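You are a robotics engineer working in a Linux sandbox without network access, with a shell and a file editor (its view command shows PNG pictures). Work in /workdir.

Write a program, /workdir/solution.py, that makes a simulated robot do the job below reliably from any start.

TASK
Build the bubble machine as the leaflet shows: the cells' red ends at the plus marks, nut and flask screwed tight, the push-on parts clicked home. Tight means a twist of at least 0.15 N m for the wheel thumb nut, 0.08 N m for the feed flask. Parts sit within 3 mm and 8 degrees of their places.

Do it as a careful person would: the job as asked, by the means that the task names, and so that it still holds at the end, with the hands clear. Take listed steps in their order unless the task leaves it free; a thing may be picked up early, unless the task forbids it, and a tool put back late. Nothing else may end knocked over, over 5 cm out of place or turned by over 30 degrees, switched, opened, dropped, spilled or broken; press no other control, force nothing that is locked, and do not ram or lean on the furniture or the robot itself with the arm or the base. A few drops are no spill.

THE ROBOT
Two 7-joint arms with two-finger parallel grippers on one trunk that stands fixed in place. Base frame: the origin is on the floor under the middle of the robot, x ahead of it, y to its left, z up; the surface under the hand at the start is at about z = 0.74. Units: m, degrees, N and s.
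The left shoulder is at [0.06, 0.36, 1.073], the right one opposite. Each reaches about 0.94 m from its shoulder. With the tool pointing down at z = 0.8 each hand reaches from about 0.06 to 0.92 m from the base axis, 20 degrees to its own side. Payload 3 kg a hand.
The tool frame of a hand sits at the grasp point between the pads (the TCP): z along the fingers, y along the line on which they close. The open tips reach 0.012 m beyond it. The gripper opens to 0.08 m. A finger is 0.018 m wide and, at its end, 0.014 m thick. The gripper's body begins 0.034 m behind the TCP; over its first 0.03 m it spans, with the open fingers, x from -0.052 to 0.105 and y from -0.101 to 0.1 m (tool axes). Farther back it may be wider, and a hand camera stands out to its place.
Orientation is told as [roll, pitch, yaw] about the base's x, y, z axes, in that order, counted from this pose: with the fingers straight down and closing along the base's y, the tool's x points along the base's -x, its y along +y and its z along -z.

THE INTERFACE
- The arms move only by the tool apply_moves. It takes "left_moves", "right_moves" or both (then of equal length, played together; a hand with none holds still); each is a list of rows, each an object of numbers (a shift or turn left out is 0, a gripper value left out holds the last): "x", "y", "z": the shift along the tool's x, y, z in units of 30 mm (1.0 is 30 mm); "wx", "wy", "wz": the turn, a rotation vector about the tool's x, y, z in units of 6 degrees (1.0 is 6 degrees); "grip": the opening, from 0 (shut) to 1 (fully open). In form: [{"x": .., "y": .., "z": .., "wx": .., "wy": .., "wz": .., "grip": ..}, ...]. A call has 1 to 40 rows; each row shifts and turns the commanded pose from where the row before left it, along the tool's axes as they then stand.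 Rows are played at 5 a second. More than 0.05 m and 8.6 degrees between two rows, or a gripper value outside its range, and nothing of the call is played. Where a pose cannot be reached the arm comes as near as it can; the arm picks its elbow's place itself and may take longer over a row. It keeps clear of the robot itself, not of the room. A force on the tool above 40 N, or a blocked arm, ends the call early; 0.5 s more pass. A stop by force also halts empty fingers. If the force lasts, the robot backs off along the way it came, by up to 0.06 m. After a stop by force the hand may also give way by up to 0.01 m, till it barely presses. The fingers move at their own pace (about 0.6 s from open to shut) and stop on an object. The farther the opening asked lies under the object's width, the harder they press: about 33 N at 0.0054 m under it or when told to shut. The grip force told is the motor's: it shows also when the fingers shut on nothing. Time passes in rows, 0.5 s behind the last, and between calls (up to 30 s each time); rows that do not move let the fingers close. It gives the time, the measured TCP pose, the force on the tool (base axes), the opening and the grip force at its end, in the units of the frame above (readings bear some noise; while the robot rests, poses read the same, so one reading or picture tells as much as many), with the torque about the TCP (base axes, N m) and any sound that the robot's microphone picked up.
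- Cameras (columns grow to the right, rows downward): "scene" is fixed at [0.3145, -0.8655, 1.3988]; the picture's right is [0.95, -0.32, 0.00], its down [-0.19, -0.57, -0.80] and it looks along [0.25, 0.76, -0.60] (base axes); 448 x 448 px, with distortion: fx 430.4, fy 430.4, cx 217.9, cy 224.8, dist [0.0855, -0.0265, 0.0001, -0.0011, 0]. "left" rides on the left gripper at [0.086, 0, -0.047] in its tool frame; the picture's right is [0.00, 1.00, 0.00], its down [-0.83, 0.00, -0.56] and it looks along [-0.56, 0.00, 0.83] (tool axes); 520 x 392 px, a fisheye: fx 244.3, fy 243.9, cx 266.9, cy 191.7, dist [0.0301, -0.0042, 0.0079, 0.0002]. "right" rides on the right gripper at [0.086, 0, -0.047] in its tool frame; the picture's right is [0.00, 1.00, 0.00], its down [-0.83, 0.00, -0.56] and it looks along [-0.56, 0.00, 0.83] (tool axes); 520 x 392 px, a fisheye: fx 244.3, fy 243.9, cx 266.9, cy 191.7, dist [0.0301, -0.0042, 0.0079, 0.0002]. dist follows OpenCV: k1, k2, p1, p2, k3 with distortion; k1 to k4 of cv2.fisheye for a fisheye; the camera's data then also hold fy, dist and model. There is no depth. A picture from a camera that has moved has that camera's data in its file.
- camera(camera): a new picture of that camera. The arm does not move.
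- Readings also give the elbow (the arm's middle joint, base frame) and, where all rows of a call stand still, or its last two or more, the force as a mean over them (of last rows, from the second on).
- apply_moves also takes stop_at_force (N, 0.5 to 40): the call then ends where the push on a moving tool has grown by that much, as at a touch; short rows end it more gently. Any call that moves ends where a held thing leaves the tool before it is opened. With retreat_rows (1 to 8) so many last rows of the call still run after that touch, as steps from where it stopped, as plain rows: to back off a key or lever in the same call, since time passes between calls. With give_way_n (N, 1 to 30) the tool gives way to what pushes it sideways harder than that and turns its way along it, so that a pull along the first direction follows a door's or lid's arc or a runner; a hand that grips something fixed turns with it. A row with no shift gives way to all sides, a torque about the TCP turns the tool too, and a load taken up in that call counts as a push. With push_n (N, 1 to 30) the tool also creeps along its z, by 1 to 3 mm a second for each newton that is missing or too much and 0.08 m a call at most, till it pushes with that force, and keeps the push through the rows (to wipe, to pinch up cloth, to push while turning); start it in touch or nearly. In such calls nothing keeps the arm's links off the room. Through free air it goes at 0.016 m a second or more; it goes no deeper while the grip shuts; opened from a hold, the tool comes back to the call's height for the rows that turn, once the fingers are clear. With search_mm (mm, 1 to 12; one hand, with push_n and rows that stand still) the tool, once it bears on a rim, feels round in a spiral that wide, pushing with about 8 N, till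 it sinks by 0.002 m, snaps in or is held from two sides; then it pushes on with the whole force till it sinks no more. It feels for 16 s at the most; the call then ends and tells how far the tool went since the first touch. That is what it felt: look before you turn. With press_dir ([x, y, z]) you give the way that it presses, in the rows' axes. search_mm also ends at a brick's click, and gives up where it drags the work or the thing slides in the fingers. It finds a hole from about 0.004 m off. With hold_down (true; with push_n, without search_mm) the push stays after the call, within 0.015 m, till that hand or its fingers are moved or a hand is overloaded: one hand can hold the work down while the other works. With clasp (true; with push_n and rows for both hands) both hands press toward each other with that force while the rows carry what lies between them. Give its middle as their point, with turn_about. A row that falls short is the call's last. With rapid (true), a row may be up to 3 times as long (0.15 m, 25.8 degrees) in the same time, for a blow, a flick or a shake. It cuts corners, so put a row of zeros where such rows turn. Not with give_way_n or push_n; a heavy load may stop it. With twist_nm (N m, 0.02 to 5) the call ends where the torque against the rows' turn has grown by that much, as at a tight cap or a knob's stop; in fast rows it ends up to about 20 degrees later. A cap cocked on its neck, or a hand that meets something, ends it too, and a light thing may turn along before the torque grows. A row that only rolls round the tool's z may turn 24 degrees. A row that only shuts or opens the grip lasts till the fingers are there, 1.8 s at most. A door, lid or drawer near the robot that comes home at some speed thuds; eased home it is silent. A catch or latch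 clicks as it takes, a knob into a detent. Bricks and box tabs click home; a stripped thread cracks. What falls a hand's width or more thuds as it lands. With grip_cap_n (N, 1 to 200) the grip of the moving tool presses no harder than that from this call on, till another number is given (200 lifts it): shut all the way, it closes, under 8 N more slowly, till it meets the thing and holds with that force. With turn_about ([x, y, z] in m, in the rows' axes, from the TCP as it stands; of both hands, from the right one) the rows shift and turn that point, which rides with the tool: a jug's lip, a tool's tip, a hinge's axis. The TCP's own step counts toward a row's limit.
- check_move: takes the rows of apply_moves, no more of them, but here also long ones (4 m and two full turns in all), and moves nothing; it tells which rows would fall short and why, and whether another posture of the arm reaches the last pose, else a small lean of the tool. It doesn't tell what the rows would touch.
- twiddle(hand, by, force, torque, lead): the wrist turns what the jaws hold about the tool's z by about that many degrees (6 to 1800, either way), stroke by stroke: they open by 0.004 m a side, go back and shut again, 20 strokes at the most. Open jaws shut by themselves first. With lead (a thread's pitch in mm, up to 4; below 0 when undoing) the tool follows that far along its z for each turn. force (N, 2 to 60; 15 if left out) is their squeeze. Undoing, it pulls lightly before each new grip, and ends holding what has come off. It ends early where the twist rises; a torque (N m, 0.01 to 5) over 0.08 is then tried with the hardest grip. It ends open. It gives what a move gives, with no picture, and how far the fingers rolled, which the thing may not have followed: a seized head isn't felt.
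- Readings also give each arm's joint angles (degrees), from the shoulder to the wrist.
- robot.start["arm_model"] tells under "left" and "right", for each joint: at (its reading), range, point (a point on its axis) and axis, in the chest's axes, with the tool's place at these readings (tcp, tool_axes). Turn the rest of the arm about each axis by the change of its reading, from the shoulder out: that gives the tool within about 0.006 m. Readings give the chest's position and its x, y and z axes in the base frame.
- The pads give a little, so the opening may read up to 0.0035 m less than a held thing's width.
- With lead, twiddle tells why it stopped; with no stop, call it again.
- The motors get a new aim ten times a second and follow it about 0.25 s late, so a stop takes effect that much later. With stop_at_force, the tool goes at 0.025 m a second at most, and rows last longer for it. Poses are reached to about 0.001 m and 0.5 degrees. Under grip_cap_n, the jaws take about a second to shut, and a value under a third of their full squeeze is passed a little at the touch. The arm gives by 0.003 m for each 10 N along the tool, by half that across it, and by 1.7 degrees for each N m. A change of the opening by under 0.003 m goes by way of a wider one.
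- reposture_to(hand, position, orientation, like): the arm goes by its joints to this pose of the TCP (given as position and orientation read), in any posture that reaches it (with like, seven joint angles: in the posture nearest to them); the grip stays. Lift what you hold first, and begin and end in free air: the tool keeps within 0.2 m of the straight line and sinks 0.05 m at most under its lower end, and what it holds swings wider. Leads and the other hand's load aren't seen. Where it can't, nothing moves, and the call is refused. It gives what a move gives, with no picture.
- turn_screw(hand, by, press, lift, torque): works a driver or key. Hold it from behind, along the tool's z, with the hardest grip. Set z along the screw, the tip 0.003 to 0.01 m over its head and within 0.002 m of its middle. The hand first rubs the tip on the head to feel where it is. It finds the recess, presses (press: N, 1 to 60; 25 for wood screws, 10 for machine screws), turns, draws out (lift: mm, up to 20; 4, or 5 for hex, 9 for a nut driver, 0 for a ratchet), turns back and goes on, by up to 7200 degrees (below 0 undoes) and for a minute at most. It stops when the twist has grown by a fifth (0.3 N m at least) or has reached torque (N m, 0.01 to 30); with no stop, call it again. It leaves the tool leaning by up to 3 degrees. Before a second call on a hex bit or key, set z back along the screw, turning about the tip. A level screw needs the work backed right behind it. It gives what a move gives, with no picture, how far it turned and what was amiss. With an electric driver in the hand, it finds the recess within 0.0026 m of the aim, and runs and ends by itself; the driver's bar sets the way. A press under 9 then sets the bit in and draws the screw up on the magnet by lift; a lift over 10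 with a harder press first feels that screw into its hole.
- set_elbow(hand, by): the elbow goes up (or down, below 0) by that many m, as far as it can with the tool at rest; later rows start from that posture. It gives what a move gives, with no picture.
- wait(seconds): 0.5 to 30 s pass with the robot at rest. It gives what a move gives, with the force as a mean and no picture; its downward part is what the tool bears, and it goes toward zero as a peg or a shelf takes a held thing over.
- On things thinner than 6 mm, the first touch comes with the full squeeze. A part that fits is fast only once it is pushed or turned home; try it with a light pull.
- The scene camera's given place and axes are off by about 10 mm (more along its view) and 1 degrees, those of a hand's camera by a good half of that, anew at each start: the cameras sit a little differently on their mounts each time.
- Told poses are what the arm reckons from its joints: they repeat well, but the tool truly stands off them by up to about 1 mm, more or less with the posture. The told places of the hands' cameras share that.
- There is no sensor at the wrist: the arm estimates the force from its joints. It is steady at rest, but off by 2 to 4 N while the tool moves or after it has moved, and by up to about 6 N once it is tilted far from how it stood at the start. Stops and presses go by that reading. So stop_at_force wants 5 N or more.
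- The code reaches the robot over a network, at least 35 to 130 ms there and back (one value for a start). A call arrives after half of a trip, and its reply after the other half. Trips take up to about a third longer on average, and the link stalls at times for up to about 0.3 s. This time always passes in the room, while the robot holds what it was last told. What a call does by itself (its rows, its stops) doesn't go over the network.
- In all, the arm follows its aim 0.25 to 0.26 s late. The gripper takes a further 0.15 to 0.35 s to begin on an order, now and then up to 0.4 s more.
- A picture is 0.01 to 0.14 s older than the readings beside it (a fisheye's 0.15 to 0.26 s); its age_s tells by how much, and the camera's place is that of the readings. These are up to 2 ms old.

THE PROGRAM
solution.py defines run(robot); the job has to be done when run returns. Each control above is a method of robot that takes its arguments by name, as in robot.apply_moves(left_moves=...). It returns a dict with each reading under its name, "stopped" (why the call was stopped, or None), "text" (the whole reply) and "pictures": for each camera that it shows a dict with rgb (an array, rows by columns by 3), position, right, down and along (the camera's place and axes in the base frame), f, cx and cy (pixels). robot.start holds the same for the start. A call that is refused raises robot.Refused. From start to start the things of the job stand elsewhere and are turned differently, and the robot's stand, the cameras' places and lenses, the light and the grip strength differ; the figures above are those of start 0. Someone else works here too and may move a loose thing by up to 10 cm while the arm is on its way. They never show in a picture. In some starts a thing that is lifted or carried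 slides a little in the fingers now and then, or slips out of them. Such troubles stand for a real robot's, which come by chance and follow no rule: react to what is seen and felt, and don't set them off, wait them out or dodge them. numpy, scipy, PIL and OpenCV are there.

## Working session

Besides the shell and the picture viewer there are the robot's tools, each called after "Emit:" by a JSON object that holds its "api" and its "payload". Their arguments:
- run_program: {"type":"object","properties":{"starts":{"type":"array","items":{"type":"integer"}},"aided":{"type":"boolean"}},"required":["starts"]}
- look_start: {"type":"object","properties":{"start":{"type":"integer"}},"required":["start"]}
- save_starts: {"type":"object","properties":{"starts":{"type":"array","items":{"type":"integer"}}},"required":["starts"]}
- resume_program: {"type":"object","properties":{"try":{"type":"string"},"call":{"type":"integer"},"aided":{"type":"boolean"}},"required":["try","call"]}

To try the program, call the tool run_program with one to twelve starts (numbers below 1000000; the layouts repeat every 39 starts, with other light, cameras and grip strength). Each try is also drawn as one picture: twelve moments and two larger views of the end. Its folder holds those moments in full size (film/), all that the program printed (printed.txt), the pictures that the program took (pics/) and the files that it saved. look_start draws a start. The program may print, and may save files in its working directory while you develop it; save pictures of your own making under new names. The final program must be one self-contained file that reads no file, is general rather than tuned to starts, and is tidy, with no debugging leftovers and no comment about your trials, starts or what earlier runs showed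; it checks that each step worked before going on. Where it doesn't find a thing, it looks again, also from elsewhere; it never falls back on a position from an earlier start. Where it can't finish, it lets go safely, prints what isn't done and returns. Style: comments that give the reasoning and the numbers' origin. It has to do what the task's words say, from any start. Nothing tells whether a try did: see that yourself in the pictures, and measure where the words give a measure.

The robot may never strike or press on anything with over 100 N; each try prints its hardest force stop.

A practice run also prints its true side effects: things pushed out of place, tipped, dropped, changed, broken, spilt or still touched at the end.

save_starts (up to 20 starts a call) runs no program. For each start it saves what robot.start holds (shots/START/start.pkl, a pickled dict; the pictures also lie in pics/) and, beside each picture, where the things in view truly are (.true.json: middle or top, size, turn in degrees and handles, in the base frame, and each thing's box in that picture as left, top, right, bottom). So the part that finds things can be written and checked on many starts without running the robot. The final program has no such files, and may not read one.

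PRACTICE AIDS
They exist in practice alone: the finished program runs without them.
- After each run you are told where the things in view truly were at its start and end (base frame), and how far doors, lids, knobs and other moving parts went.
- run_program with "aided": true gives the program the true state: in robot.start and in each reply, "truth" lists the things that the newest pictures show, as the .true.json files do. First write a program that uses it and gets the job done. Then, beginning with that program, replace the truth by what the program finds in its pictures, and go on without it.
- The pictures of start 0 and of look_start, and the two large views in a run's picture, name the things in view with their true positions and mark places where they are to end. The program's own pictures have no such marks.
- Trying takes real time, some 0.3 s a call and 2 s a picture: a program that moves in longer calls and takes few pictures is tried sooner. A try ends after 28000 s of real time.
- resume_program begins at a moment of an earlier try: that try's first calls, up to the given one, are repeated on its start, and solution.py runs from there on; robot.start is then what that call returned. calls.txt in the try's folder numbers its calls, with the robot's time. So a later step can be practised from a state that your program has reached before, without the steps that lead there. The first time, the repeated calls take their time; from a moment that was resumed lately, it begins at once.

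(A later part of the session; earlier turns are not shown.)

```bash
cd /workdir; cat src/70_fitter.py
```

```text
# ---------------------------------------------------------------- getting about and looking

class Scout:
    """The robot at its bench, as far as it travels and looks for things."""

    def __init__(self, robot):
        readings = dict(robot.start)
        self.robot, self.bench = robot, Bench()
        self.hands = [Hand(robot, side, readings) for side in ("right", "left")]

    def route(self, hand, goal):
        """A line of poses from straight over the hand to straight over a goal that clears all things by 20 mm.

        A part is carried as low as that allows, so that it can't fall far. An empty hand stays over the tallest loose
        part, wherever that may have been put.
        """
        line, points = [hand.aim, *hand.path([hand.aim, goal], 0.015, 6, ease=False)], self.bench.cloud()
        tree, ends = KDTree(np.vstack([points, [9, 9, 9]])), [hand.aim[2, 3], goal[2, 3]]

        def at(pose, height):
            return hand.within_reach(raised(pose, height - pose[2, 3]), 5 * MM)

        def clear(pose):
            # room() looks no farther than the fingertips, so it is asked 25 mm lower as well.
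            rooms = [room(pose, points), room(raised(pose, -25 * MM), points) + 15, over_table(pose, FULL_OPENING)]
            if hand.part:
                skin = carry(pose @ hand.hold, hand.part.shape.skin[::3])
                rooms += [tree.query(skin)[0].min() / MM, (skin[:, 2].min() - TABLE_Z) / MM]
            return min(rooms) > 20

        heights = np.linspace(*np.maximum(ends, TABLE_Z + 0.12), len(line))
        if hand.part:
            heights = np.r_[ends[0], np.full(len(line) - 2, min(ends)), ends[1]]
        for i, pose in enumerate(line):
            while heights[i] < 1.1 and not clear(at(pose, heights[i])):
                heights[i] += 0.01
        # It goes up once and down once, by ramps of 45 degrees that begin a step early.
        heights = np.minimum(np.maximum.accumulate(heights), np.maximum.accumulate(heights[::-1])[::-1])
        apart = abs(np.subtract.outer(*[np.arange(len(line))] * 2)) * np.linalg.norm((goal - hand.aim)[:2, 3]) / len(line)
        heights = (heights - np.maximum(apart - 0.02, 0)).max(axis=1)
        return [at(pose, height) for pose, height in zip(line, heights)]

    def rest(self, hand):
        """Takes a hand high up to its own side, where it is out of the other's way."""
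        pose = tool_pose((0.36, 0.56 * SIDES[hand.side], 1.06), 0)
        if gap(hand.aim, pose)[0] > 0.02:
            line = self.route(hand, pose)
            hand.move(line[0], line, pose)

    def go(self, hand, goal, opening=None):
        """Travels to a pose. Among the things it comes down slowly, feeling for one that has been put in its way."""
        for other in self.hands:
            if other is not hand:
                self.rest(other)
        for _ in range(2):
            line = self.route(hand, goal)
            low = goal[2, 3] < min(TABLE_Z + 0.17, line[-1][2, 3] - 5 * MM)
            reply = hand.move(line[0], line, *([] if low else [goal]), pace=STEADY if hand.part else BRISK, opening=opening)
            if not reply["stopped"]:
                hand.raise_elbow()
                if low and gap(hand.pose, line[-1])[0] < 4 * MM:
                    reply = hand.move(goal, pace=STEADY, stop_at_force=1.5 * TOUCH)
            if reply["stopped"]:
                raise Trouble(f"the {hand.side} hand was {reply['stopped']}")
            if gap(hand.pose, goal)[0] < 4 * MM:
                return
            note("  short", gap(hand.pose, goal)[0] / MM, extra(reply), hand.read("joint angles"))  # dev
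        raise Trouble(f"the {hand.side} hand couldn't reach its goal")

    def look_at(self, point, height=0.25, wrist=0.0, pitch=0.0, hand=None):
        """A view of a point from a camera about so high over it, or from as near as the hand may go."""
        hand = hand or self.hands[int(point[1] > 0)]
        axes = tool_pose((0, 0, 0), hand.easy_yaw(np.array(point)) + SIDES[hand.side] * wrist, pitch)
        # The clear part of the picture has its middle 25 degrees from the tool's z.
        sight = axes[:3, :3] @ turn("y", -25) @ UP
        eye = np.array([*point, TABLE_Z][:3]) + sight * height / sight[2]
        pose = shifted(axes, eye - carry(axes, CAMERA_MOUNT[:3, 3]))
        pose[0, 3] = max(pose[0, 3], 0.3)           # clear of the robot's trunk
        points = self.bench.cloud()
        while room(raised(hand.within_reach(pose), -30 * MM), points) < 30:
            pose = raised(pose, 0.02)
        self.go(hand, hand.within_reach(pose), FULL_OPENING)
        return hand.look()

    def survey(self):
        """Finds the base, calibrates both cameras on it, and finds the leaflet and the parts."""
        bench = self.bench
        views = [View(self.robot.start["pictures"][hand.side], hand.lens, hand.pose, hand.opening * MM)
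                 for hand in self.hands]
        for point in ((0.62, -0.05), (0.5, -0.25), (0.5, 0.15), (0.8, -0.1)):
            views.append(self.look_at(point, 0.4, 0, hand=self.hands[0]))
            bench.base.pose = find_plate(views)
            if bench.base.pose is not None:
                break
        else:
            raise Trouble("the base wasn't found")
        bench.leaflet.pose = find_leaflet(views, bench.base.pose)
        for hand in self.hands:
            views += self.calibrate_camera(hand)
            for x, y in ((0.15, 0.2), (0.15, 0.42), (-0.1, 0.42), (-0.1, 0.2)):
                views.append(self.look_at(bench.base.pose[:2, 3] + (x, SIDES[hand.side] * y), 0.27, 45, hand=hand))
        bench.leaflet.pose = find_leaflet(views, bench.base.pose)
        bench.chart_top(views)
        bench.search(views)

    def calibrate_camera(self, hand):
        """Looks at the base from four sides to find how the camera sits on the hand, and returns the views."""
        base = self.bench.base
        for _ in range(3):
            views = [self.look_at(base.pose[:2, 3], height, wrist, pitch, hand)
                     for height, wrist, pitch in ((0.22, -65, 0), (0.2, 0, 15), (0.26, 45, -15), (0.22, 95, 0))]
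            pose = find_plate(views[1:2])
            pose, _ = calibrate(views, SHAPES["plate"], base.pose if pose is None else pose, (16, 12, 8, 5, 3, 2))
            pose, agreed = calibrate(views, base.shape, right_way_round(views, pose), (4, 3, 2, 2, 2))
            note("calibrated", hand.side, agreed, pose[:3, 3] / MM, yaw_of(pose), twist_of(hand.lens.error) / MM)  # dev
            if agreed > 0.6:
                base.pose = pose
                return views
            hand.lens.error = np.eye(4)
            pose = find_plate(views[-1:])
            base.pose = base.pose if pose is None else pose
        raise Trouble(f"the {hand.side} camera couldn't be calibrated")

    def find_base(self):
        """Finds the base again after it has been moved, with all that is mounted on it."""
        bench, base = self.bench, self.bench.base
        for wrist in (0, 80, -60):
            views = [self.look_at(base.middle[:2], 0.33, wrist + more) for more in (0, 40)]
            flat = upright(*base.pose[:2, 3], TABLE_Z, yaw_of(base.pose))
            pose = match(views, SHAPES["plate"], [flat @ upright(0, 0, 0, yaw) for yaw in range(-45, 46, 3)], 0.12)[1]
            before = base.pose
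            bench.place(base, fit(views, SHAPES["plate"], pose, FLAT, reaches=(8, 5, 3, 2))[0])
            if bench.measure_base(views[-1]):
                base.last_seen = None
                return
            bench.place(base, before)
        raise Trouble("the base wasn't found again")

    def look_round(self, point, wrists, height=0.25, pitch=0.0):
        """Views of a point from several sides, as far as a hand gets there; things that have gone are noticed."""
        views = []
        for wrist in wrists:
            try:
                views.append(self.look_at(point, height, wrist, pitch))
                self.bench.notice(views[-1])
            except Trouble as trouble:
                print(f"{trouble}; looking from elsewhere")
        return views

    def look_closely(self, point):
        """Views of a point from close by and all round."""
        return self.look_round(point, (-110, 0, 110), 0.13, -12)

    def find(self, part, needed):
        """Looks for a part round where it was last seen, and all over the table if it is needed now."""
        last, views = part.last_seen, []
        rounds = [] if last is None else [(last, [(last[:2], wrists)]) for wrists in ((-50, 70), (10, -110, 120))]
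        if needed:
            tour = ((0.35, 0.15, 100), (0.35, 0.5, -30), (0.6, 0.58, 100), (0.85, 0.4, -30), (0.85, 0.1, 100), (0.6, 0.3, -30))
            rounds += [(None, [((x, side * y), (wrist,)) for x, y, wrist in tour]) for side in (-1, 1)]
        for near, lookouts in rounds:
            views += [view for point, wrists in lookouts for view in self.look_round(point, wrists)]
            spot = self.bench.locate(part, views, near) if views else None
            if spot is not None and len(close := self.look_closely(spot)) > 1:
                self.bench.identify(part, close, spot)
                views += close
            if part.pose is not None:
                return
        part.last_seen = None


# ---------------------------------------------------------------- the work

class Fitter(Scout):
    """The robot at its bench, as it takes parts and mounts them."""

    def check_hold(self, hand, view):
        """Measures how the held part lies in the fingers, and returns whether the view shows that clearly.

        A slide along the fingers looks much like a shift toward the camera, so it is believed only where it is large.
        """
        shape, others, held, axes = hand.part.shape, self.bench.bodies(), view.tool @ hand.hold, view.tool[:3, :3]
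        pose, agreed = max((fit([view], shape, shifted(held, slide * MM * axes[:, 2]), ALL_SIX, others,
                                (5, 3, 2, 2, 2, 2), axes, ((2 * MM, 0.3 * MM, 3 * MM), (0.005, 0.05, 0.05)))
                            for slide in (0, 3, 6)), key=lambda found: evidence([view], shape, found[0], others))
        slide = (carry(pose, shape.middle) - carry(held, shape.middle)) @ axes[:, 2]
        swing = math.degrees(twist_of(pose @ inverse(held))[3:] @ axes[:, 1])
        if abs(slide) < 1.2 * MM and abs(swing) < 1.5:
            pose, agreed = fit([view], shape, held, ALL_SIX, others, (5, 3, 2, 2), axes,
                               ((2 * MM, 0.3 * MM, 0.4 * MM), (0.005, 0.01, 0.05)))
        note("  hold", agreed, slide / MM, swing, twist_of(inverse(view.tool) @ pose @ inverse(hand.hold)) / MM, hand.opening)  # dev
        if agreed > 0.3:
            hand.hold = inverse(view.tool) @ pose
        return agreed > 0.3

    def take(self, errand):
        """Looks at a part from close by and grips it; or returns False, where things lie otherwise than planned."""
        hand, part, grasp, bench = errand.hand, errand.part, errand.grasp, self.bench
        planned = part.pose
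        behind = max(0.045, 0.03 - carry(grasp.hold, part.shape.crease_points)[:, 2].min())
        self.go(hand, backed(errand.take.tool, behind), errand.take.opening)
        view = hand.look()
        merit, pose = bench.measure(part, [view], [planned], 0.012)
        note("  hover", merit, misfit(part.kind, pose, planned))  # dev
        if merit < 0.45:
            part.lose()
            raise Trouble(f"{part} isn't where it was")
        part.pose = pose
        off, turned = misfit(part.kind, pose, planned)
        if bench.notice(view) or np.linalg.norm(off) > min(5, errand.take.room) or turned > 8:
            return False
        alike = min(pose @ repeats(part.kind), key=lambda same: gap(same, planned)[1])
        tool = (alike if KINDS[part.kind].repeat else pose) @ inverse(planned) @ errand.take.tool
        part.lose()
        hand.move(backed(tool, behind - 0.01), pace=GENTLE)
        if hand.feel(tool)["stopped"] and gap(hand.pose, tool)[0] > 2.5 * MM:
            raise Trouble(f"the fingers met something on their way down to {part}")
        hand.play([hand.aim], 0.0, grip_cap_n=KINDS[part.kind].squeeze)
        note("  grip", hand.opening, hand.read("grasp_force"), twist_of(inverse(tool) @ hand.pose) / MM)  # dev
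        # The pads give by up to 3.5 mm, and foam by some more.
        if not max(1, grasp.width - 5) < hand.opening < grasp.width + 1.5:
            hand.play([hand.aim], errand.take.opening)
            raise Trouble(f"the fingers didn't close on {part}")
        # Closing fingers bring the part to their middle and square to their pads.
        hand.part, hand.width = part, hand.opening
        hand.hold = shifted(grasp.hold, (inverse(hand.pose) @ tool)[:3, 3] * (1, 0, 1))
        arm_drop(hand)  # dev
        return True

    def lift(self, hand):
        """Lifts the held part gently, out of the rack, the stand or a socket."""
        reply = hand.move(raised(hand.aim, 25 * MM), pace=2 * GENTLE)
        if reply["stopped"]:
            raise Trouble(f"the {hand.side} hand was {reply['stopped']}")

    def let_go(self, hand, opening):
        """Opens the fingers and draws them back."""
        hand.part = None
        hand.play([hand.aim], opening)
        hand.move(backed(hand.aim, 0.045), pace=STEADY)

    def set_down(self, errand):
        """Sets the held part down on the table, by feel."""
        hand, part = errand.hand, errand.part
        self.lift(hand)
        self.go(hand, raised(errand.end @ inverse(hand.hold), 0.03))
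        view = hand.look()
        self.bench.notice(view, hand.load)
        clear = self.check_hold(hand, view)
        hand.feel(raised(errand.end @ inverse(hand.hold), -5 * MM))
        height = (hand.pose @ hand.hold - errand.end)[2, 3]
        note("  set down", (hand.pose @ hand.hold - errand.end)[:3, 3] / MM)  # dev
        part.pose = errand.end
        if errand.grasp.released is not errand.grasp.rest or not clear or abs(height) > 2.5 * MM:
            part.lose()
        self.let_go(hand, errand.leave.opening)

    def line_up(self, hand, parent, seat):
        """Brings the held part over its seat and measures both there."""
        bench, over = self.bench, (KINDS[hand.part.kind].depth + 14) * MM
        self.lift(hand)
        self.go(hand, raised(parent.pose @ seat @ inverse(hand.hold), over))
        view = hand.look()
        if not bench.measure_base(view, hand.load):
            bench.base.last_seen = bench.base.middle
            raise Trouble("the base isn't where it was")
        if not self.check_hold(hand, view):
            raise Trouble(f"{hand.part} has turned in the fingers")
        if parent is not bench.base:
            bench.measure_mounted(parent, view, hand.load)

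    def slide_home(self, hand, goal):
        """Lowers the held part into its seat and returns whether it went home; a screwed one only meets its thread."""
        kind = KINDS[hand.part.kind]

        def home():
            return (hand.pose - goal)[2, 3] / MM < (kind.depth - 4 if kind.torque else 2.5)

        def clicked(reply):
            note("   ", (hand.pose - goal)[:3, 3] / MM, hand.read("force"), extra(reply)[:70])  # dev
            return kind.snaps and ("snap" in reply["text"] or "click" in reply["text"])

        if hand.aim[2, 3] > goal[2, 3] + (kind.depth + 8) * MM:
            hand.move(raised(goal, (kind.depth + 8) * MM), raised(goal, (kind.depth + 4) * MM), pace=GENTLE)
        done = clicked(hand.feel(raised(goal, -3 * MM)))
        if kind.snaps and not done:
            done = clicked(hand.press(14))
        if not done and not home():
            done = clicked(hand.press(14 if kind.snaps else 8, search_mm=3))
        if kind.snaps and not done:
            done = clicked(hand.press(25))
        return done or home()

    def screw_tight(self, hand, goal):
        """Turns the held nut or flask down its thread. One that binds before half the way is undone and held again."""
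        part, kind, rolled = hand.part, KINDS[hand.part.kind], 0
        to_go = 360 * (hand.pose - goal)[2, 3] / MM / kind.lead
        to_go *= dev_undo(part)  # dev
        hand.part = None            # the thread holds it from here on
        for _ in range(5):
            reply = hand.call("twiddle", hand=hand.side, by=1800, lead=kind.lead, torque=kind.torque)
            hand.aim, rolled = hand.pose, rolled + reply["fingers rolled"]
            note("  twiddle", to_go, (hand.pose - goal)[:3, 3] / MM, hand.read("force"), hand.opening, extra(reply), hub_truth(hand))  # dev
            if reply["stopped"]:
                break
        if "torque asked" in str(reply["stopped"]) and rolled > to_go / 2:
            return True
        for _ in range(5):
            reply = hand.call("twiddle", hand=hand.side, by=-1800, lead=-kind.lead, torque=2 * kind.torque)
            hand.aim = hand.pose
            note("  undo", (hand.pose - goal)[:3, 3] / MM, hand.read("force"), hand.opening, extra(reply))  # dev
            if hand.opening < kind.width + 1.5:
                hand.part = part
                self.lift(hand)
                hand.unwind()
                return False
        raise Trouble(f"{part} turns neither tight nor loose")

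    def mount(self, errand):
        """Puts the held part on its seat, lets go and checks by a picture that it sits there."""
        hand, part, bench = errand.hand, errand.part, self.bench
        kind, (_, parent, _) = KINDS[part.kind], bench.open_step()
        seat = inverse(parent.pose) @ errand.end
        # One that has dropped into its seat may have caught there, so it isn't pulled out but only pushed home.
        off, turned = misfit(part.kind, hand.pose @ hand.hold, errand.end)
        in_seat = math.hypot(*off[:2]) < 2 and off[2] < kind.depth - 4 and turned < 6
        if in_seat:
            seat = min(seat @ repeats(part.kind), key=lambda same: gap(parent.pose @ same, hand.pose @ hand.hold)[1])
        for attempt in range(3):
            if attempt or not in_seat:
                self.line_up(hand, parent, seat)
            goal = parent.pose @ seat @ inverse(hand.hold)
            if self.slide_home(hand, goal) and (not kind.torque or self.screw_tight(hand, goal)):
                break
        else:
            raise Trouble(f"{part} wouldn't go home")
        part.parent, part.number = parent, errand.number
        bench.place(part, parent.pose @ seat)
        self.let_go(hand, errand.leave.opening)
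        if kind.torque:
            hand.unwind()
        view = hand.look()
        bench.measure_base(view)
        if parent is not bench.base:
            bench.measure_mounted(parent, view)
        if not bench.sits_right(part, [view]):
            self.inspect(part)

    def inspect(self, part):
        """Looks at a mounted part from three sides. If it isn't on its seat, it counts as loose again."""
        views = self.look_closely(part.middle)
        if views and not self.bench.sits_right(part, views):
            print(f"{part} doesn't sit right")
            note("UNMOUNT", part.kind)  # dev
            part.lose()

    def straighten_wheel(self):
        """Turns the free hub by a wand's socket till two of its pins lie along the base, as the leaflet shows."""
        bench, hub = self.bench, self.bench.named("hub")
        # The pads keep outside the nut's flange, which covers the inner third of the sockets.
        grasps = [Grasp(inverse(tool_pose((10 * MM, 0, 14 * MM), yaw)), KINDS["wand"].width) for yaw in (0, 180)]
        for _ in range(3):
            view = self.look_at(hub.middle, 0.155)
            if bench.measure_base(view):
                bench.measure_mounted(hub, view)
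            # The strokes that screw the nut on turn the hub back the other way, by about 2 degrees in all.
            turned = wrap(yaw_of(inverse(bench.base.pose) @ hub.pose) + 2, 60)
            note("wheel", turned, hub_truth(self.hands[0]))  # dev
            if abs(turned) < 2:
                return
            planners = [Planner(self.hands, bench, part) for part in bench.parts if part.kind == "wand"]
            stop, hand = min(((planner.best_stop(hand, planner.part.pose, grasp, LEAVING), hand)
                              for planner, hand, grasp in itertools.product(planners, self.hands, grasps)),
                             key=lambda option: option[0].cost)
            if stop.cost == math.inf:
                raise Trouble("no hand reaches the wheel")
            self.go(hand, backed(stop.tool, 0.03), stop.opening)
            if not hand.feel(stop.tool)["stopped"]:
                hand.play([hand.aim], 0.0, grip_cap_n=12)
                arc = [hub.pose @ upright(0, 0, 0, -share * turned) for share in np.linspace(0, 1, 5)[1:]]
                reply = hand.move(*(pose @ inverse(hub.pose) @ stop.tool for pose in arc), pace=MM, stop_at_force=TOUCH)
                note("  turned", extra(reply), hand.read("force"), hand.opening)  # dev
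                bench.place(hub, arc[-1])
            self.let_go(hand, stop.opening)

    def recover(self, errand):
        """After trouble: sets down a part that is still held, and lifts the hand clear."""
        hand = errand.hand
        for _ in range(2):
            try:
                hand.call("wait", seconds=1.0)
                hand.aim = hand.pose
                if hand.part:
                    planner = Planner(self.hands, self.bench, hand.part)
                    for aside in by_cost(planner.set_downs(hand, errand.grasp, errand.take)):
                        if not aside.leave.blockers:
                            return self.set_down(aside)
                break
            except Trouble as trouble:
                print(trouble)
                note("TROUBLE 2", trouble)  # dev
        self.free(hand)

    def free(self, hand):
        """Lifts a hand clear. What is still between its fingers is first set down on whatever is below."""
        hand.aim = hand.pose
        if hand.opening > 1 and hand.read("grasp_force") > 5:
            if hand.part:
                hand.part.lose(hand.pose[:3, 3])
            hand.part = None
            hand.feel(raised(hand.aim, TABLE_Z + FINGERTIPS * MM - hand.aim[2, 3]))
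            hand.play([hand.aim], hand.opening + LEAVING[1])
        hand.move(backed(hand.aim, 0.045), pace=STEADY)

    def carry_out(self, errand):
        """Runs an errand, and puts things in order again if it goes wrong."""
        note(errand.part.kind, "RELAY" if errand.number is None else "mount", errand.hand.side, errand.take.cost, errand.leave.cost, errand.take.opening, errand.leave.opening, errand.take.tool[:3, 3] / MM, errand.leave.tool[:3, 3] / MM, 180 - lean_of(errand.take.tool), 180 - lean_of(errand.leave.tool), errand.grasp.width, lean_of(errand.grasp.released), lean_of(errand.grasp.rest))  # dev
        stop = errand.take
        try:
            if self.take(errand):
                stop = errand.leave
                (self.set_down if errand.number is None else self.mount)(errand)
        except Trouble as trouble:
            print(f"{trouble}; trying again")
            self.bench.failures.append(stop.tool)
            note("TROUBLE", trouble)  # dev
            self.recover(errand)

    def choose_errand(self, kind, parent, seats, foresee):
        """The next errand of a step. Parts that lie on the machine go first, then those that it would grow over."""
        bench = self.bench
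        seats = {number: parent.pose @ seat for number, seat in seats.items()}
        for part in bench.strays() + (in_shadow(self.hands, bench) if foresee else []):
            errand = next_errand(self.hands, bench, [part], seats if part.kind == kind else None)
            if errand:
                return errand
        return next_errand(self.hands, bench, [part for part in bench.parts if part.kind == kind and part.loose], seats)

    def build(self):
        """Works through the leaflet's steps. Each part gets a few tries to spare for detours and mishaps."""
        bench, tries = self.bench, collections.Counter()
        while step := bench.open_step():
            kind, _, seats = step
            tries[kind, len(seats)] += 1
            if tries[kind, len(seats)] > 12:
                if dev_skip(bench, step): continue  # dev
                raise Trouble(f"{bench.named(kind)} couldn't be mounted")
            try:
                if bench.base.last_seen is not None:
                    self.find_base()
                for part in bench.parts:
                    if part.pose is None:
                        self.find(part, needed=part.kind == kind)
                if kind == "nut":
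                    self.straighten_wheel()
                # Gearbox and hub are where the machine grows higher and wider than the hand's body passes.
                errand = self.choose_errand(*step, foresee=kind in ("gearbox", "hub") and tries[kind, 1] < 6)
                if errand is None:
                    # What can't be taken as it is thought to lie gets another look.
                    tries[kind, len(seats)] += 3
                    note("NO ERRAND", kind)  # dev
                    for part in bench.things():
                        if part.kind == kind and part.loose:
                            part.lose()
                else:
                    self.carry_out(errand)
            except Trouble as trouble:
                print(f"{trouble}; trying again")
                note("TROUBLE 3", trouble)  # dev
                for hand in self.hands:
                    self.free(hand)
        dev_end(self)  # dev

    def leave(self):
        """Takes both hands out of the way, empty."""
        for hand in self.hands:
            with contextlib.suppress(Trouble, self.robot.Refused):
                self.free(hand)
                self.rest(hand)


def run(robot):
    robot = Recorder(robot)  # dev
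    fitter = Fitter(robot)
    try:
        fitter.survey()
        fitter.build()
    except (Trouble, robot.Refused) as trouble:
        print(f"Stopped: {trouble}")
    fitter.leave()
    undone = [KINDS[part.kind].name for part in fitter.bench.parts if part.loose]
    print(f"Not mounted: {', '.join(undone)}." if undone else "The bubble machine is built.")
```

```bash
cd /workdir; cat dev/rec.py dev/gym.py dev/drops.py; echo ------; cat dev/p1.py; echo ------; cat dev/p2.py; echo -----; cat dev/dv.py; cat dev/n.sh; ls runs; df -h . | tail -1
```

```text
import pickle as _pk
import random as _rnd
DEV=dict(drop=0.0,undo=False,armed=None,dropped=set(),undone=set())
class Recorder:
    """development only: logs every call and reply"""
    def __init__(s,robot):
        s._r=robot;s.Refused=robot.Refused;s.start=robot.start;s._f=open('log.pkl','wb');s._put('start',{},robot.start)
        DEV['rng']=_rnd.Random(str(robot.start['left_position'])+str(robot.start['pictures']['left']['f'])+str(DEV.get('salt')));DEV['aided']='truth' in robot.start;DEV['mode']=DEV['rng'].randrange(12)
    def _put(s,name,kw,r):
        r=dict(r)
        if r.get('pictures'): r['pictures']={c:{k:v for k,v in p.items() if k!='rgb'} for c,p in r['pictures'].items()}
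        _pk.dump((name,kw,r),s._f);s._f.flush()
    def __getattr__(s,name):
        def call(**kw):
            a=DEV['armed'];hit=False
            if a and a[0].part is not a[2]: a=DEV['armed']=None
            if a and name=='apply_moves' and a[0].side+'_moves' in kw and 'push_n' not in kw:
                key=a[0].side+'_moves';rows=[dict(r) for r in kw[key]];i=a[1];a[1]-=len(rows)
                if i<len(rows):
                    i=min(i,30);rows=(rows[:i+5]+[{} for _ in range(9)])[:i+9];rows[i]['grip']=min(1,(a[0].width+7)/80);rows[i+2]['grip']=0.
                    kw=dict(kw,**{key:rows});kw.pop('stop_at_force',None) if i==0 else 0;DEV['armed']=None;hit=True;DEV['dropped'].add(a[2])
            r=getattr(s._r,name)(**kw);Recorder.n=getattr(Recorder,"n",0)+1
            if hit and r['stopped'] and a[0].side+'_grasp_force' in r and abs(r[a[0].side+'_gripper_width']*1000-a[0].width)<1: hit=False
            if hit: r['text']+='\n(dev) the held thing left the tool';note('DROP',a[2].kind,np.array(r[a[0].side+'_position'])*1000)
            s._put(name,kw,r)
            if name=='camera': DEV['truth']=r.get('truth',[])
            return r
        return call
def arm_drop(hand):
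    if hand.part not in DEV['dropped'] and DEV['rng'].random()<DEV['drop']: DEV['armed']=[hand,DEV['rng'].randrange(3,42),hand.part]
def hub_truth(hand):
    if not DEV['aided']: return ''
    hand.robot.camera(camera='scene');T={t['name']:t for t in DEV['truth']}
    return 'hub %s'%wrap(T['wheel hub']['yaw']-T['machine base']['yaw'],60) if 'wheel hub' in T and 'machine base' in T else 'hub ?'
def dev_undo(part):
    if DEV['undo'] and part not in DEV['undone'] and DEV['mode']%4==['nut','flask'].index(part.kind): DEV['undone'].add(part);return 5
    return 1
def dev_skip(bench,step):
    kind,parent,seats=step;note('SKIP',kind)
    if not DEV['drop'] or kind in ('dish','gearbox','hub','arm'): return False
    part=min((p for p in bench.parts if p.kind==kind and p.loose),key=lambda p:p.pose is not None);n=min(seats)
    part.parent,part.number=parent,n;bench.place(part,parent.pose@seats[n]);return True
def dev_end(f):
    if DEV['undo']: f.straighten_wheel()
def _fmt(x):
    if isinstance(x,(float,np.floating)): return '%.2f'%x
    if isinstance(x,tuple): return ' '.join(map(_fmt,x))
    if isinstance(x,np.ndarray): return '['+' '.join('%.1f'%v if abs(x).max()>1.2 or len(x)!=3 else '%.2f'%v for v in x.ravel())+']'
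    return str(x)
_NOTES=[]
def note(*a):
    if not _NOTES: _NOTES.append(open('notes.txt','w'))
    _NOTES[0].write('%3d '%getattr(Recorder,'n',0)+' '.join(map(_fmt,a))+'\n');_NOTES[0].flush()
def extra(r): return ' | '.join(l for l in r['text'].split('\n') if l and not l.startswith(('left_','right_','clock','chest')) and 'joints allow' not in l)
NAMES=dict(cell='battery cell',hub='wheel hub',wand='bubble wand')
def dev_truth(kind,point):
    ts=[t for t in DEV.get('truth',[]) if t['name']==KINDS[kind].name]
    t=min(ts,key=lambda t:np.linalg.norm(np.array(t['centre'])-point),default=None)
    return None if t is None else dict(centre=np.array(t['centre']),tilt=t['tilt'],yaw=t['yaw'])
_look=Hand.look
def _look2(s):
    v=_look(s);v.n=Recorder.n;return v
Hand.look=_look2
def dev_state(bench): return [(t.kind,t.pose,t.last_seen,None if t.parent is None else t.parent.kind,t.number) for t in (bench.base,bench.leaflet,*bench.parts)]
def dev_dump(what,**kw):
    with open('state.pkl','ab') as f: _pk.dump((what,Recorder.n,kw),f)
def dev_finds(bench,thing,views,spot,finds):
    t=dev_truth(thing.kind,spot);O=bench.bodies([thing]);F=sorted(((evidence(views,thing.shape,p,O),m,p) for m,p in finds if m>.4),key=lambda f:-f[0])
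    dev_dump('identify',state=dev_state(bench),index=bench.parts.index(thing),views=[v.n for v in views],spot=spot,truth=t,finds=finds)
    seen=[]
    for e,m,p in F:
        if all(np.dot(p[:3,2],q[:3,2])<.95 for q in seen) and len(seen)<3: seen.append(p);note('    find',thing.kind,e,m,carry(p,thing.shape.middle)/MM,lean_of(p))
    if t: note('    truth',t['centre']/MM,t['tilt'],t['yaw'])
_choose=Fitter.choose_errand
def _choose2(s,*a,**k):
    dev_dump('choose',state=dev_state(s.bench),top=(s.bench.top,s.bench.inside) if not DEV.get('top') else None,failures=list(s.bench.failures));DEV['top']=1
    return _choose(s,*a,**k)
Fitter.choose_errand=_choose2
def _gym(self):
    bench,rng=self.bench,DEV['rng']
    for part in bench.parts:
        if part.pose is None: self.find(part,False)
    order=[p for p in bench.parts if p.loose and p.pose is not None];rng.shuffle(order)
    weight=dict(wand=.6,cell=.7,hub=.8);order.sort(key=lambda p:-rng.random()*weight.get(p.kind,1))
    for part in order:
        if self.hands[0].readings['clock']>DEV['until']: break
        try: _event(self,part,rng)
        except Trouble as t:
            note('TROUBLE gym',t)
            for h in self.hands: h.part=None;self.free(h)
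        if part.pose is None: part.last_seen=None
    before=bench.base.pose;bench.place(bench.base,shifted(before,np.array([rng.uniform(-.06,.06),rng.uniform(-.07,.07),0]))@upright(0,0,0,rng.uniform(-25,25)))
    self.find_base();note('BASE again',twist_of(inverse(before)@bench.base.pose)/MM)
def _event(self,part,rng):
    bench=self.bench
    for p in bench.parts:
        if p.pose is None and p.last_seen is not None: self.find(p,False)
    if part.pose is None: return
    P=Planner(self.hands,bench,part);hand=self.hands[int(part.middle[1]>0)];opts=[]
    for g in relay_grasps(part.kind):
        if g.cost<12:
            st=P.best_stop(hand,part.pose,g,TAKING)
            if st.cost<5 and not st.blockers: opts.append((180-lean_of(st.tool)+rng.uniform(0,50),g,st))
    if not opts: return note('GYM no take',part.kind)
    _,g,st=max(opts,key=lambda o:o[0]);cloud=KDTree(bench.cloud([part]));spots=[p for c,p in P.spots(hand)];onbase=rng.random()<.25
    sign=np.sign((inverse(st.tool)[:3,2])[0]+1e-6)
    for _ in range(200):
        p=carry(bench.base.pose,np.array([rng.uniform(-.12,.09),rng.uniform(-.06,.06),.02])) if onbase else rng.choice(spots)
        tool=tool_pose(p,hand.easy_yaw(p)+rng.uniform(-90,90),rng.choice((-1,1))*rng.uniform(35,58))
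        if np.sign(inverse(tool)[0,2])==sign: continue
        low=carry(tool@g.hold,part.shape.skin)[:,2].min();tool=raised(tool,p[2]+rng.uniform(.035,.07)-low);tool=shifted(tool,(p-carry(tool@g.hold,part.shape.middle))*(1,1,0))
        if P.rate(hand,tool,g.width,(14,)).cost<4 and cloud.query(carry(tool@g.hold,part.shape.skin))[0].min()>.015: break
    else: return note('GYM no drop',part.kind)
    note('GYM',part.kind,hand.side,180-lean_of(st.tool),g.width,'->',lean_of(tool@g.hold),'base' if onbase else 'table')
    if not self.take(Errand(hand,part,g,st,Stop(0,tool))): return
    self.lift(hand);self.go(hand,tool);hand.part=None;hand.play([hand.aim],g.width+14);part.lose(carry(tool@g.hold,part.shape.middle));self.free(hand)
    for k in range(6):
        if part.pose is None: self.find(part,False)
        if part.pose is None: return note('RESULT',part.kind,'lost')
        dev_dump('gym',state=dev_state(bench),index=bench.parts.index(part),top=(bench.top,bench.inside),failures=list(bench.failures))
        seats=dict(enumerate(t.pose for t in bench.machine(part.kind) if t.kind==part.kind))
        e=next_errand(self.hands,bench,[part],None if part in bench.strays() else seats)
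        if e is None: return note('RESULT',part.kind,'no errand',lean_of(part.pose),part.middle/MM)
        if e.number is not None:
            if k: self.look_at(part.middle,.15)
            t=dev_truth(part.kind,part.middle)
            return note('RESULT',part.kind,'ready',k,'truth',t and t['tilt'],t and (t['centre']-part.middle)/MM)
        self.carry_out(e)
    note('RESULT',part.kind,'gave up')
DEV.update(until=1500,salt=2)
Fitter.build=_gym
DEV.update(drop=0.3,undo=True,salt=1)
------
from cal5 import *
import time,lib
g=globals();g['note']=lambda *a:None
def layout(run):
    f=f'lay_{run}.pkl'
    W=Bench();W.base.pose,W.leaflet.pose,W.top,P=pickle.load(open(f,'rb'))
    for p,q in zip(W.parts,P): p.pose=q
    return W
def hands():
    H=[Hand.__new__(Hand) for _ in 'rl'];H[0].side,H[1].side='right','left';return H
def do(W,e):
    if e.number is not None:
        e.part.parent=W.open_step()[1];e.part.number=e.number;W.place(e.part,e.end)
        return f'{e.part.kind}:{e.hand.side[0]}{e.take.cost:.0f}+{e.leave.cost:.0f}'
    m=carry(e.end,e.part.shape.middle);back=carry(e.grasp.hold,e.part.shape.middle)
    s=f'[{e.part.kind} {e.hand.side[0]}{e.take.cost:.0f}+{e.leave.cost:.0f} {e.part.middle[:2].round(2)}>{m[:2].round(2)} {180-lean_of(e.take.tool):.0f}>{180-lean_of(e.leave.tool):.0f} w{e.grasp.width} {lean_of(e.grasp.released):.0f}>{lean_of(e.grasp.rest):.0f}]'
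    e.part.pose=settled(e.part.kind,e.end@inverse(e.grasp.released)@e.grasp.rest);return s
def simulate(W):
    F=Fitter.__new__(Fitter);F.hands=hands();F.bench=W;out=[];t0=time.time();n=0
    while (step:=W.open_step()) and n<40:
        e=F.choose_errand(*step,foresee=step[0] in('gearbox','hub'));n+=1
        if e is None: out.append(step[0].upper()+'!NONE');break
        out.append(do(W,e))
    print('%.0fs'%(time.time()-t0),*out)
if __name__=='__main__':
    for run in RUNS5:
        W=layout(run);print(run);simulate(W)
------
from p1 import *
print([p.kind for p in layout('005_start9').parts if p.pose is None])
for kind in sys.argv[1:] or KINDS:
    if kind in FIXTURES: continue
    t=time.time();n=len(relay_grasps(kind));print(kind,n,'%.1fs'%(time.time()-t))
    for way in KINDS[kind].rests[1:]:
        W=layout('005_start8');H=hands();p=W.named(kind)
        for q in W.parts:
            if q is not p: q.pose=None
        p.pose=resting(kind,way,.55,-.35,40);seats={0:[g for g in W.machine(kind) if g.kind==kind][0].pose};out=[];t=time.time()
        for i in range(4):
            e=next_errand(H,W,[p],seats)
            if e is None: out.append('NONE');break
            if e.number is not None: out.append('OK');break
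            tcp=inverse(e.grasp.hold)[:3,3]/MM;s=do(W,e);out.append(s[:1]+s.split(' ')[1]+' '+s.split(']')[2]+' tcp%s]'%tcp.round(0))
        print('    ',way,'%.0fs'%(time.time()-t),*out)
-----
"""views and truth from a run's log, with today's source"""
from lib import *
import re,functools
globals().update(G:=loadsrc())
from replay import readlog as _rl,picfiles
from mont import mont
cv2.setNumThreads(1)
readlog=functools.cache(_rl)
@functools.cache
def calib(run):
    out={}
    for l in open(f'/workdir/runs/{run}/notes.txt'):
        if 'calibrated' in l:
            w=l.split();v=[float(x) for x in re.findall(r'-?\d+\.\d+',l)];out[w[2]]=nudge(np.array(v[5:11])*MM);out['base']=upright(v[1]*MM,v[2]*MM,TABLE_Z,v[4])
    return out
def toolpose(r,s): return frame(r[s+'_position'],Rotation.from_euler('xyz',r[s+'_orientation'],degrees=True).as_matrix()@HAND_DOWN)
@functools.lru_cache(60)
def viewat(run,n):
    lg=readlog(run);s=lg[n][1]['camera'];r=lg[n-1][2];p=dict(lg[n][2]['pictures'][s],rgb=cv2.imread(picfiles(run)[n,s])[:,:,::-1].copy())
    L=Lens(p);L.error=calib(run)[s];v=View(p,L,toolpose(r,s),r[s+'_gripper_width']);v.n=n;return v
def cams(run,a=0,b=10**9): return [n for n,l in enumerate(readlog(run)) if a<=n<=b and l[0]=='camera' and l[1]['camera']!='scene']
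def truth(run,n,name): return [t for t in readlog(run)[n][2].get('truth',[]) if name in t['name'] and 'rack' not in t['name'] and 'stand' not in t['name']]
def over(v,shape,pose,others=(),text='',size=390,gain=1.3,dots=True):
    e=Edges(v,shape,pose,others);e.search(pose,2);ok=(abs(e.misses(pose))<1)&(e.trust>.15) if len(e.points) else []
    c=v.project(carry(pose,shape.middle));w=2.3*shape.radius/np.linalg.norm(carry(pose,shape.middle)-v.eye)*244+10;k=size/w
    M=np.array([[k,0,size/2-k*c[0]],[0,k,size/2-k*c[1]]]);im=cv2.warpAffine(np.clip(v.rgb[:,:,::-1]*gain,0,255).astype(np.uint8),M,(size,size),flags=cv2.INTER_CUBIC)
    if dots and len(e.points):
        for p,t in zip(v.project(carry(pose,e.points))@M[:,:2].T+M[:,2],ok): cv2.circle(im,(int(p[0]*8),int(p[1]*8)),8,(0,255,255) if t else (0,0,255),-1,cv2.LINE_AA,3)
    cv2.putText(im,text,(3,14),0,.45,(255,255,0),1);return im
def save(ims,cols=4): mont(ims,'/workdir/v/a.png',cols)
#!/bin/bash
# n.sh run a b
awk -v a=$2 -v b=$3 '$1>=a && $1<=b' /workdir/runs/$1/notes.txt | cut -c1-${4:-170}; echo ----
003_start0
004_start0
005_start16
005_start23
005_start3
005_start33
005_start8
005_start9
006_start9
007_start33
007_start9
008_start9
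009_start0
009_start23
009_start6
009_start8
010_start1
010_start11
010_start20
010_start25
010_start26
010_start37
010_start4
010_start9
/dev/vda        252G  2.2G   79G   3% /
```

```bash
cd /workdir/dev; sed -i "s/for p,q in zip(W.parts,P): p.pose=q/for p,q in zip(W.parts,P): p.pose=q\n    W.inside=np.full(len(W.top),.2)/" p1.py; (time timeout 550 python p1.py) 2>&1 | tail -20 & (time timeout 550 python p2.py) 2>&1 | tail -70; wait
```

```text
['motor']
cell 1626 0.6s
     (0, 0) 1s [r3+3  15>52 w13.6 67>90 tcp[-0.  0. 25.]] OK
knob 233 0.2s
     (90, 0) 3s [r6+2  45>25 w22 20>0 tcp[-6.  0. 13.]] OK
     (180, 0) 4s [r24+24  30>47 w22 103>90 tcp[3. 0. 2.]] [r5+2  30>33 w22 27>0 tcp[ 5.  0. 10.]] OK
cover 879 1.0s
     (90, 180) 1s [r4+4  52>32 w31.6 6>0 tcp[-2.  0. 10.]] OK
     (90, 90) 4s [r23+22  30>60 w19.5 90>90 tcp[52.  3. 10.]] [r4+4  52>32 w31.6 6>0 tcp[-2.  0. 10.]] OK
     (180, 0) 1s [r14+4  52>58 w31.6 69>0 tcp[60. -0.  3.]] OK
gearbox 378 0.5s
     (90, 0) 2s [r3+1  37>52 w18 0>0 tcp[-6.  0. 56.]] OK
     (90, 90) 2s [r3+1  37>52 w18 0>0 tcp[-0. -6. 56.]] OK
     (107, 0) 2s [r4+1  54>52 w18 0>0 tcp[-6.  0. 56.]] OK
motor 288 0.1s
     (90, 0) 4s [r4+1  45>35 w24 10>0 tcp[-4.  0. 22.]] OK
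fan 874 1.1s
     (129, 20) 3s [r13+1  32>37 w15.4 60>0 tcp[11.  4. 19.]] OK
dish 288 0.2s
     (90, 0) 4s [r3+2  60>30 w52 0>0 tcp[-1.  0. 19.]] OK
     (180, 0) 5s [r23+21  30>60 w52 90>90 tcp[4. 0. 9.]] [r2+2  37>52 w52 0>0 tcp[ 2.  0. 18.]] OK
duct 178 0.2s
     (90, 0) 4s [r2+1  47>45 w57 0>0 tcp[-2.  0. 44.]] OK
     (180, 0) 2s [r43+63  0>0 w57 180>180 tcp[-0.  0. 32.]] [r43+63  0>0 w57 180>180 tcp[-0.  0. 32.]] [r43+63  0>0 w57 180>180 tcp[-0.  0. 32.]] [r43+63  0>0 w57 180>180 tcp[-0.  0. 32.]]
wick 245 0.1s
     (90, 0) 3s [r3+1  45>45 w26 0>0 tcp[-4.  0. 44.]] OK
hub 13 0.1s
     (180, 0) 0s NONE
wand 1342 0.7s
     (90, 180) 1s [r5+1  45>29 w33.6 16>0 tcp[46. -0.  4.]] OK
     (90, 101) 3s [r23+24  19>60 w3.1 90>90 tcp[43.  0.  2.]] [r5+1  45>29 w33.6 16>0 tcp[46. -0.  4.]] OK
     (90, -101) 2s [r22+24  19>60 w3.1 90>90 tcp[43. -0.  2.]] [r5+1  45>29 w33.6 16>0 tcp[46. -0.  4.]] OK
     (169, 0) 1s [r11+2  42>56 w14 71>0 tcp[-8.  0. -0.]] OK
nut 597 0.4s
     (180, 0) 11s [r21+41  0>0 w59.3 180>180 tcp[0. 0. 1.]] [r21+41  0>0 w59.3 180>180 tcp[0. 0. 1.]] [r21+41  0>0 w59.3 180>180 tcp[0. 0. 1.]] [r21+41  0>0 w59.3 180>180 tcp[0. 0. 1.]]
arm 1298 0.7s
     (90, 180) 1s [r5+4  52>30 w29.4 8>0 tcp[52. -0.  8.]] OK
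     (90, 96) 3s [r23+23  32>52 w16 90>90 tcp[54.  2.  8.]] [r4+3  30>52 w29.4 8>0 tcp[52.  0.  8.]] OK
     (90, -96) 2s [r23+23  24>60 w16 90>90 tcp[54. -3.  8.]] [r5+4  52>30 w29.4 8>0 tcp[52. -0.  8.]] OK
     (180, 0) 1s [r13+3  52>58 w17.8 69>0 tcp[-10.   0.  -1.]] OK
flask 235 0.1s
     (90, 0) 4s [r2+1  45>45 w34 0>0 tcp[-2.  0. 44.]] OK
     (180, 0) 5s [r24+20  52>32 w34 95>90 tcp[-0.  0. 42.]] [r2+1  45>45 w34 0>0 tcp[-2.  0. 44.]] OK

real	1m27.279s
user	1m26.032s
sys	0m0.423s
005_start3
12s cell:r2+2 cell:r6+2 knob:r1+2 cover:r1+4 [wand r2+1 [ 0.66 -0.19]>[ 0.75 -0.51] 0>0 w14 0>0] gearbox:l0+1 motor:r0+1 fan:l0+1 dish:r0+1 duct:l0+1 wick:r1+1 hub:r0+2 wand:r0+3 wand:r1+3 wand:r0+6 wand:r0+6 wand:r1+6 wand:r0+7 nut:r0+1 arm:r1+5 flask:r1+0
005_start8
18s [cell l6+2 [0.5  0.39]>[0.55 0.48] 15>15 w50 90>90] cell:l0+2 cell:l3+2 knob:r1+2 cover:l5+4 [arm l3+5 [0.64 0.05]>[0.74 0.46] 0>0 w17.8 0>0] gearbox:l0+0 motor:l1+1 fan:l1+0 dish:l0+5 duct:l1+1 wick:r0+1 hub:r1+2 wand:r0+3 wand:r0+3 wand:r1+6 wand:r1+6 wand:r1+6 wand:r1+7 nut:r0+1 arm:l1+2 flask:l0+0
005_start9
20s cell:r13+2 [wick r1+2 [0.58 0.1 ]>[ 0.69 -0.5 ] 0>0 w26 0>0] cell:l4+2 knob:r1+1 cover:r2+4 gearbox:l0+0 MOTOR!NONE
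005_start16
18s cell:l2+2 cell:l2+2 knob:l0+2 cover:l1+4 [flask l1+2 [0.81 0.06]>[0.76 0.5 ] 15>15 w34 0>0] gearbox:l0+0 motor:l0+1 fan:l1+0 dish:l0+4 [duct l1+1 [0.86 0.39]>[0.75 0.36] 15>15 w57 0>0] duct:l0+1 wick:l0+1 hub:r1+2 wand:r0+3 wand:r0+3 wand:r0+6 wand:r0+6 wand:r1+6 wand:l1+6 nut:r0+1 arm:r1+2 flask:l0+0
005_start23
36s cell:l1+2 [cell l5+2 [0.53 0.17]>[0.52 0.38] 0>0 w50 90>90] cell:l0+2 knob:l1+2 cover:r1+4 [wick l0+2 [0.61 0.14]>[0.62 0.45] 0>0 w26 0>0] [flask l3+2 [0.63 0.08]>[0.42 0.45] 29>60 w34 0>0] [wand r5+1 [ 0.55 -0.24]>[ 0.5  -0.42] 15>15 w14 0>0] [wand r3+1 [ 0.39 -0.17]>[ 0.48 -0.54] 0>0 w14 0>0] [arm r4+4 [ 0.7  -0.12]>[ 0.76 -0.42] 0>0 w17.8 0>0] gearbox:l0+0 motor:l0+1 fan:l0+0 dish:l0+5 duct:l0+1 wick:l0+1 hub:r0+2 wand:r0+3 wand:r1+3 wand:r0+6 wand:r1+6 wand:r1+7 wand:l6+6 nut:r0+1 arm:r1+2 flask:l0+0
005_start33
12s cell:l1+2 [cell l2+3 [0.51 0.16]>[0.55 0.2 ] 0>0 w13.6 90>90] cell:l1+2 knob:l4+1 cover:r1+4 [wand r5+1 [ 0.52 -0.28]>[ 0.54 -0.33] 15>15 w14 0>0] [arm l4+4 [ 0.7  -0.11]>[0.55 0.15] 0>0 w29.4 0>0] gearbox:r0+0 motor:l0+1 fan:l0+0 dish:r1+1 duct:l0+1 wick:r1+1 hub:r0+2 wand:r0+3 wand:r0+3 wand:r0+6 wand:r0+6 wand:r1+6 wand:r1+6 nut:r0+1 arm:r1+2 flask:l0+0

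real	1m55.770s
user	1m54.572s
sys	0m0.442s
```

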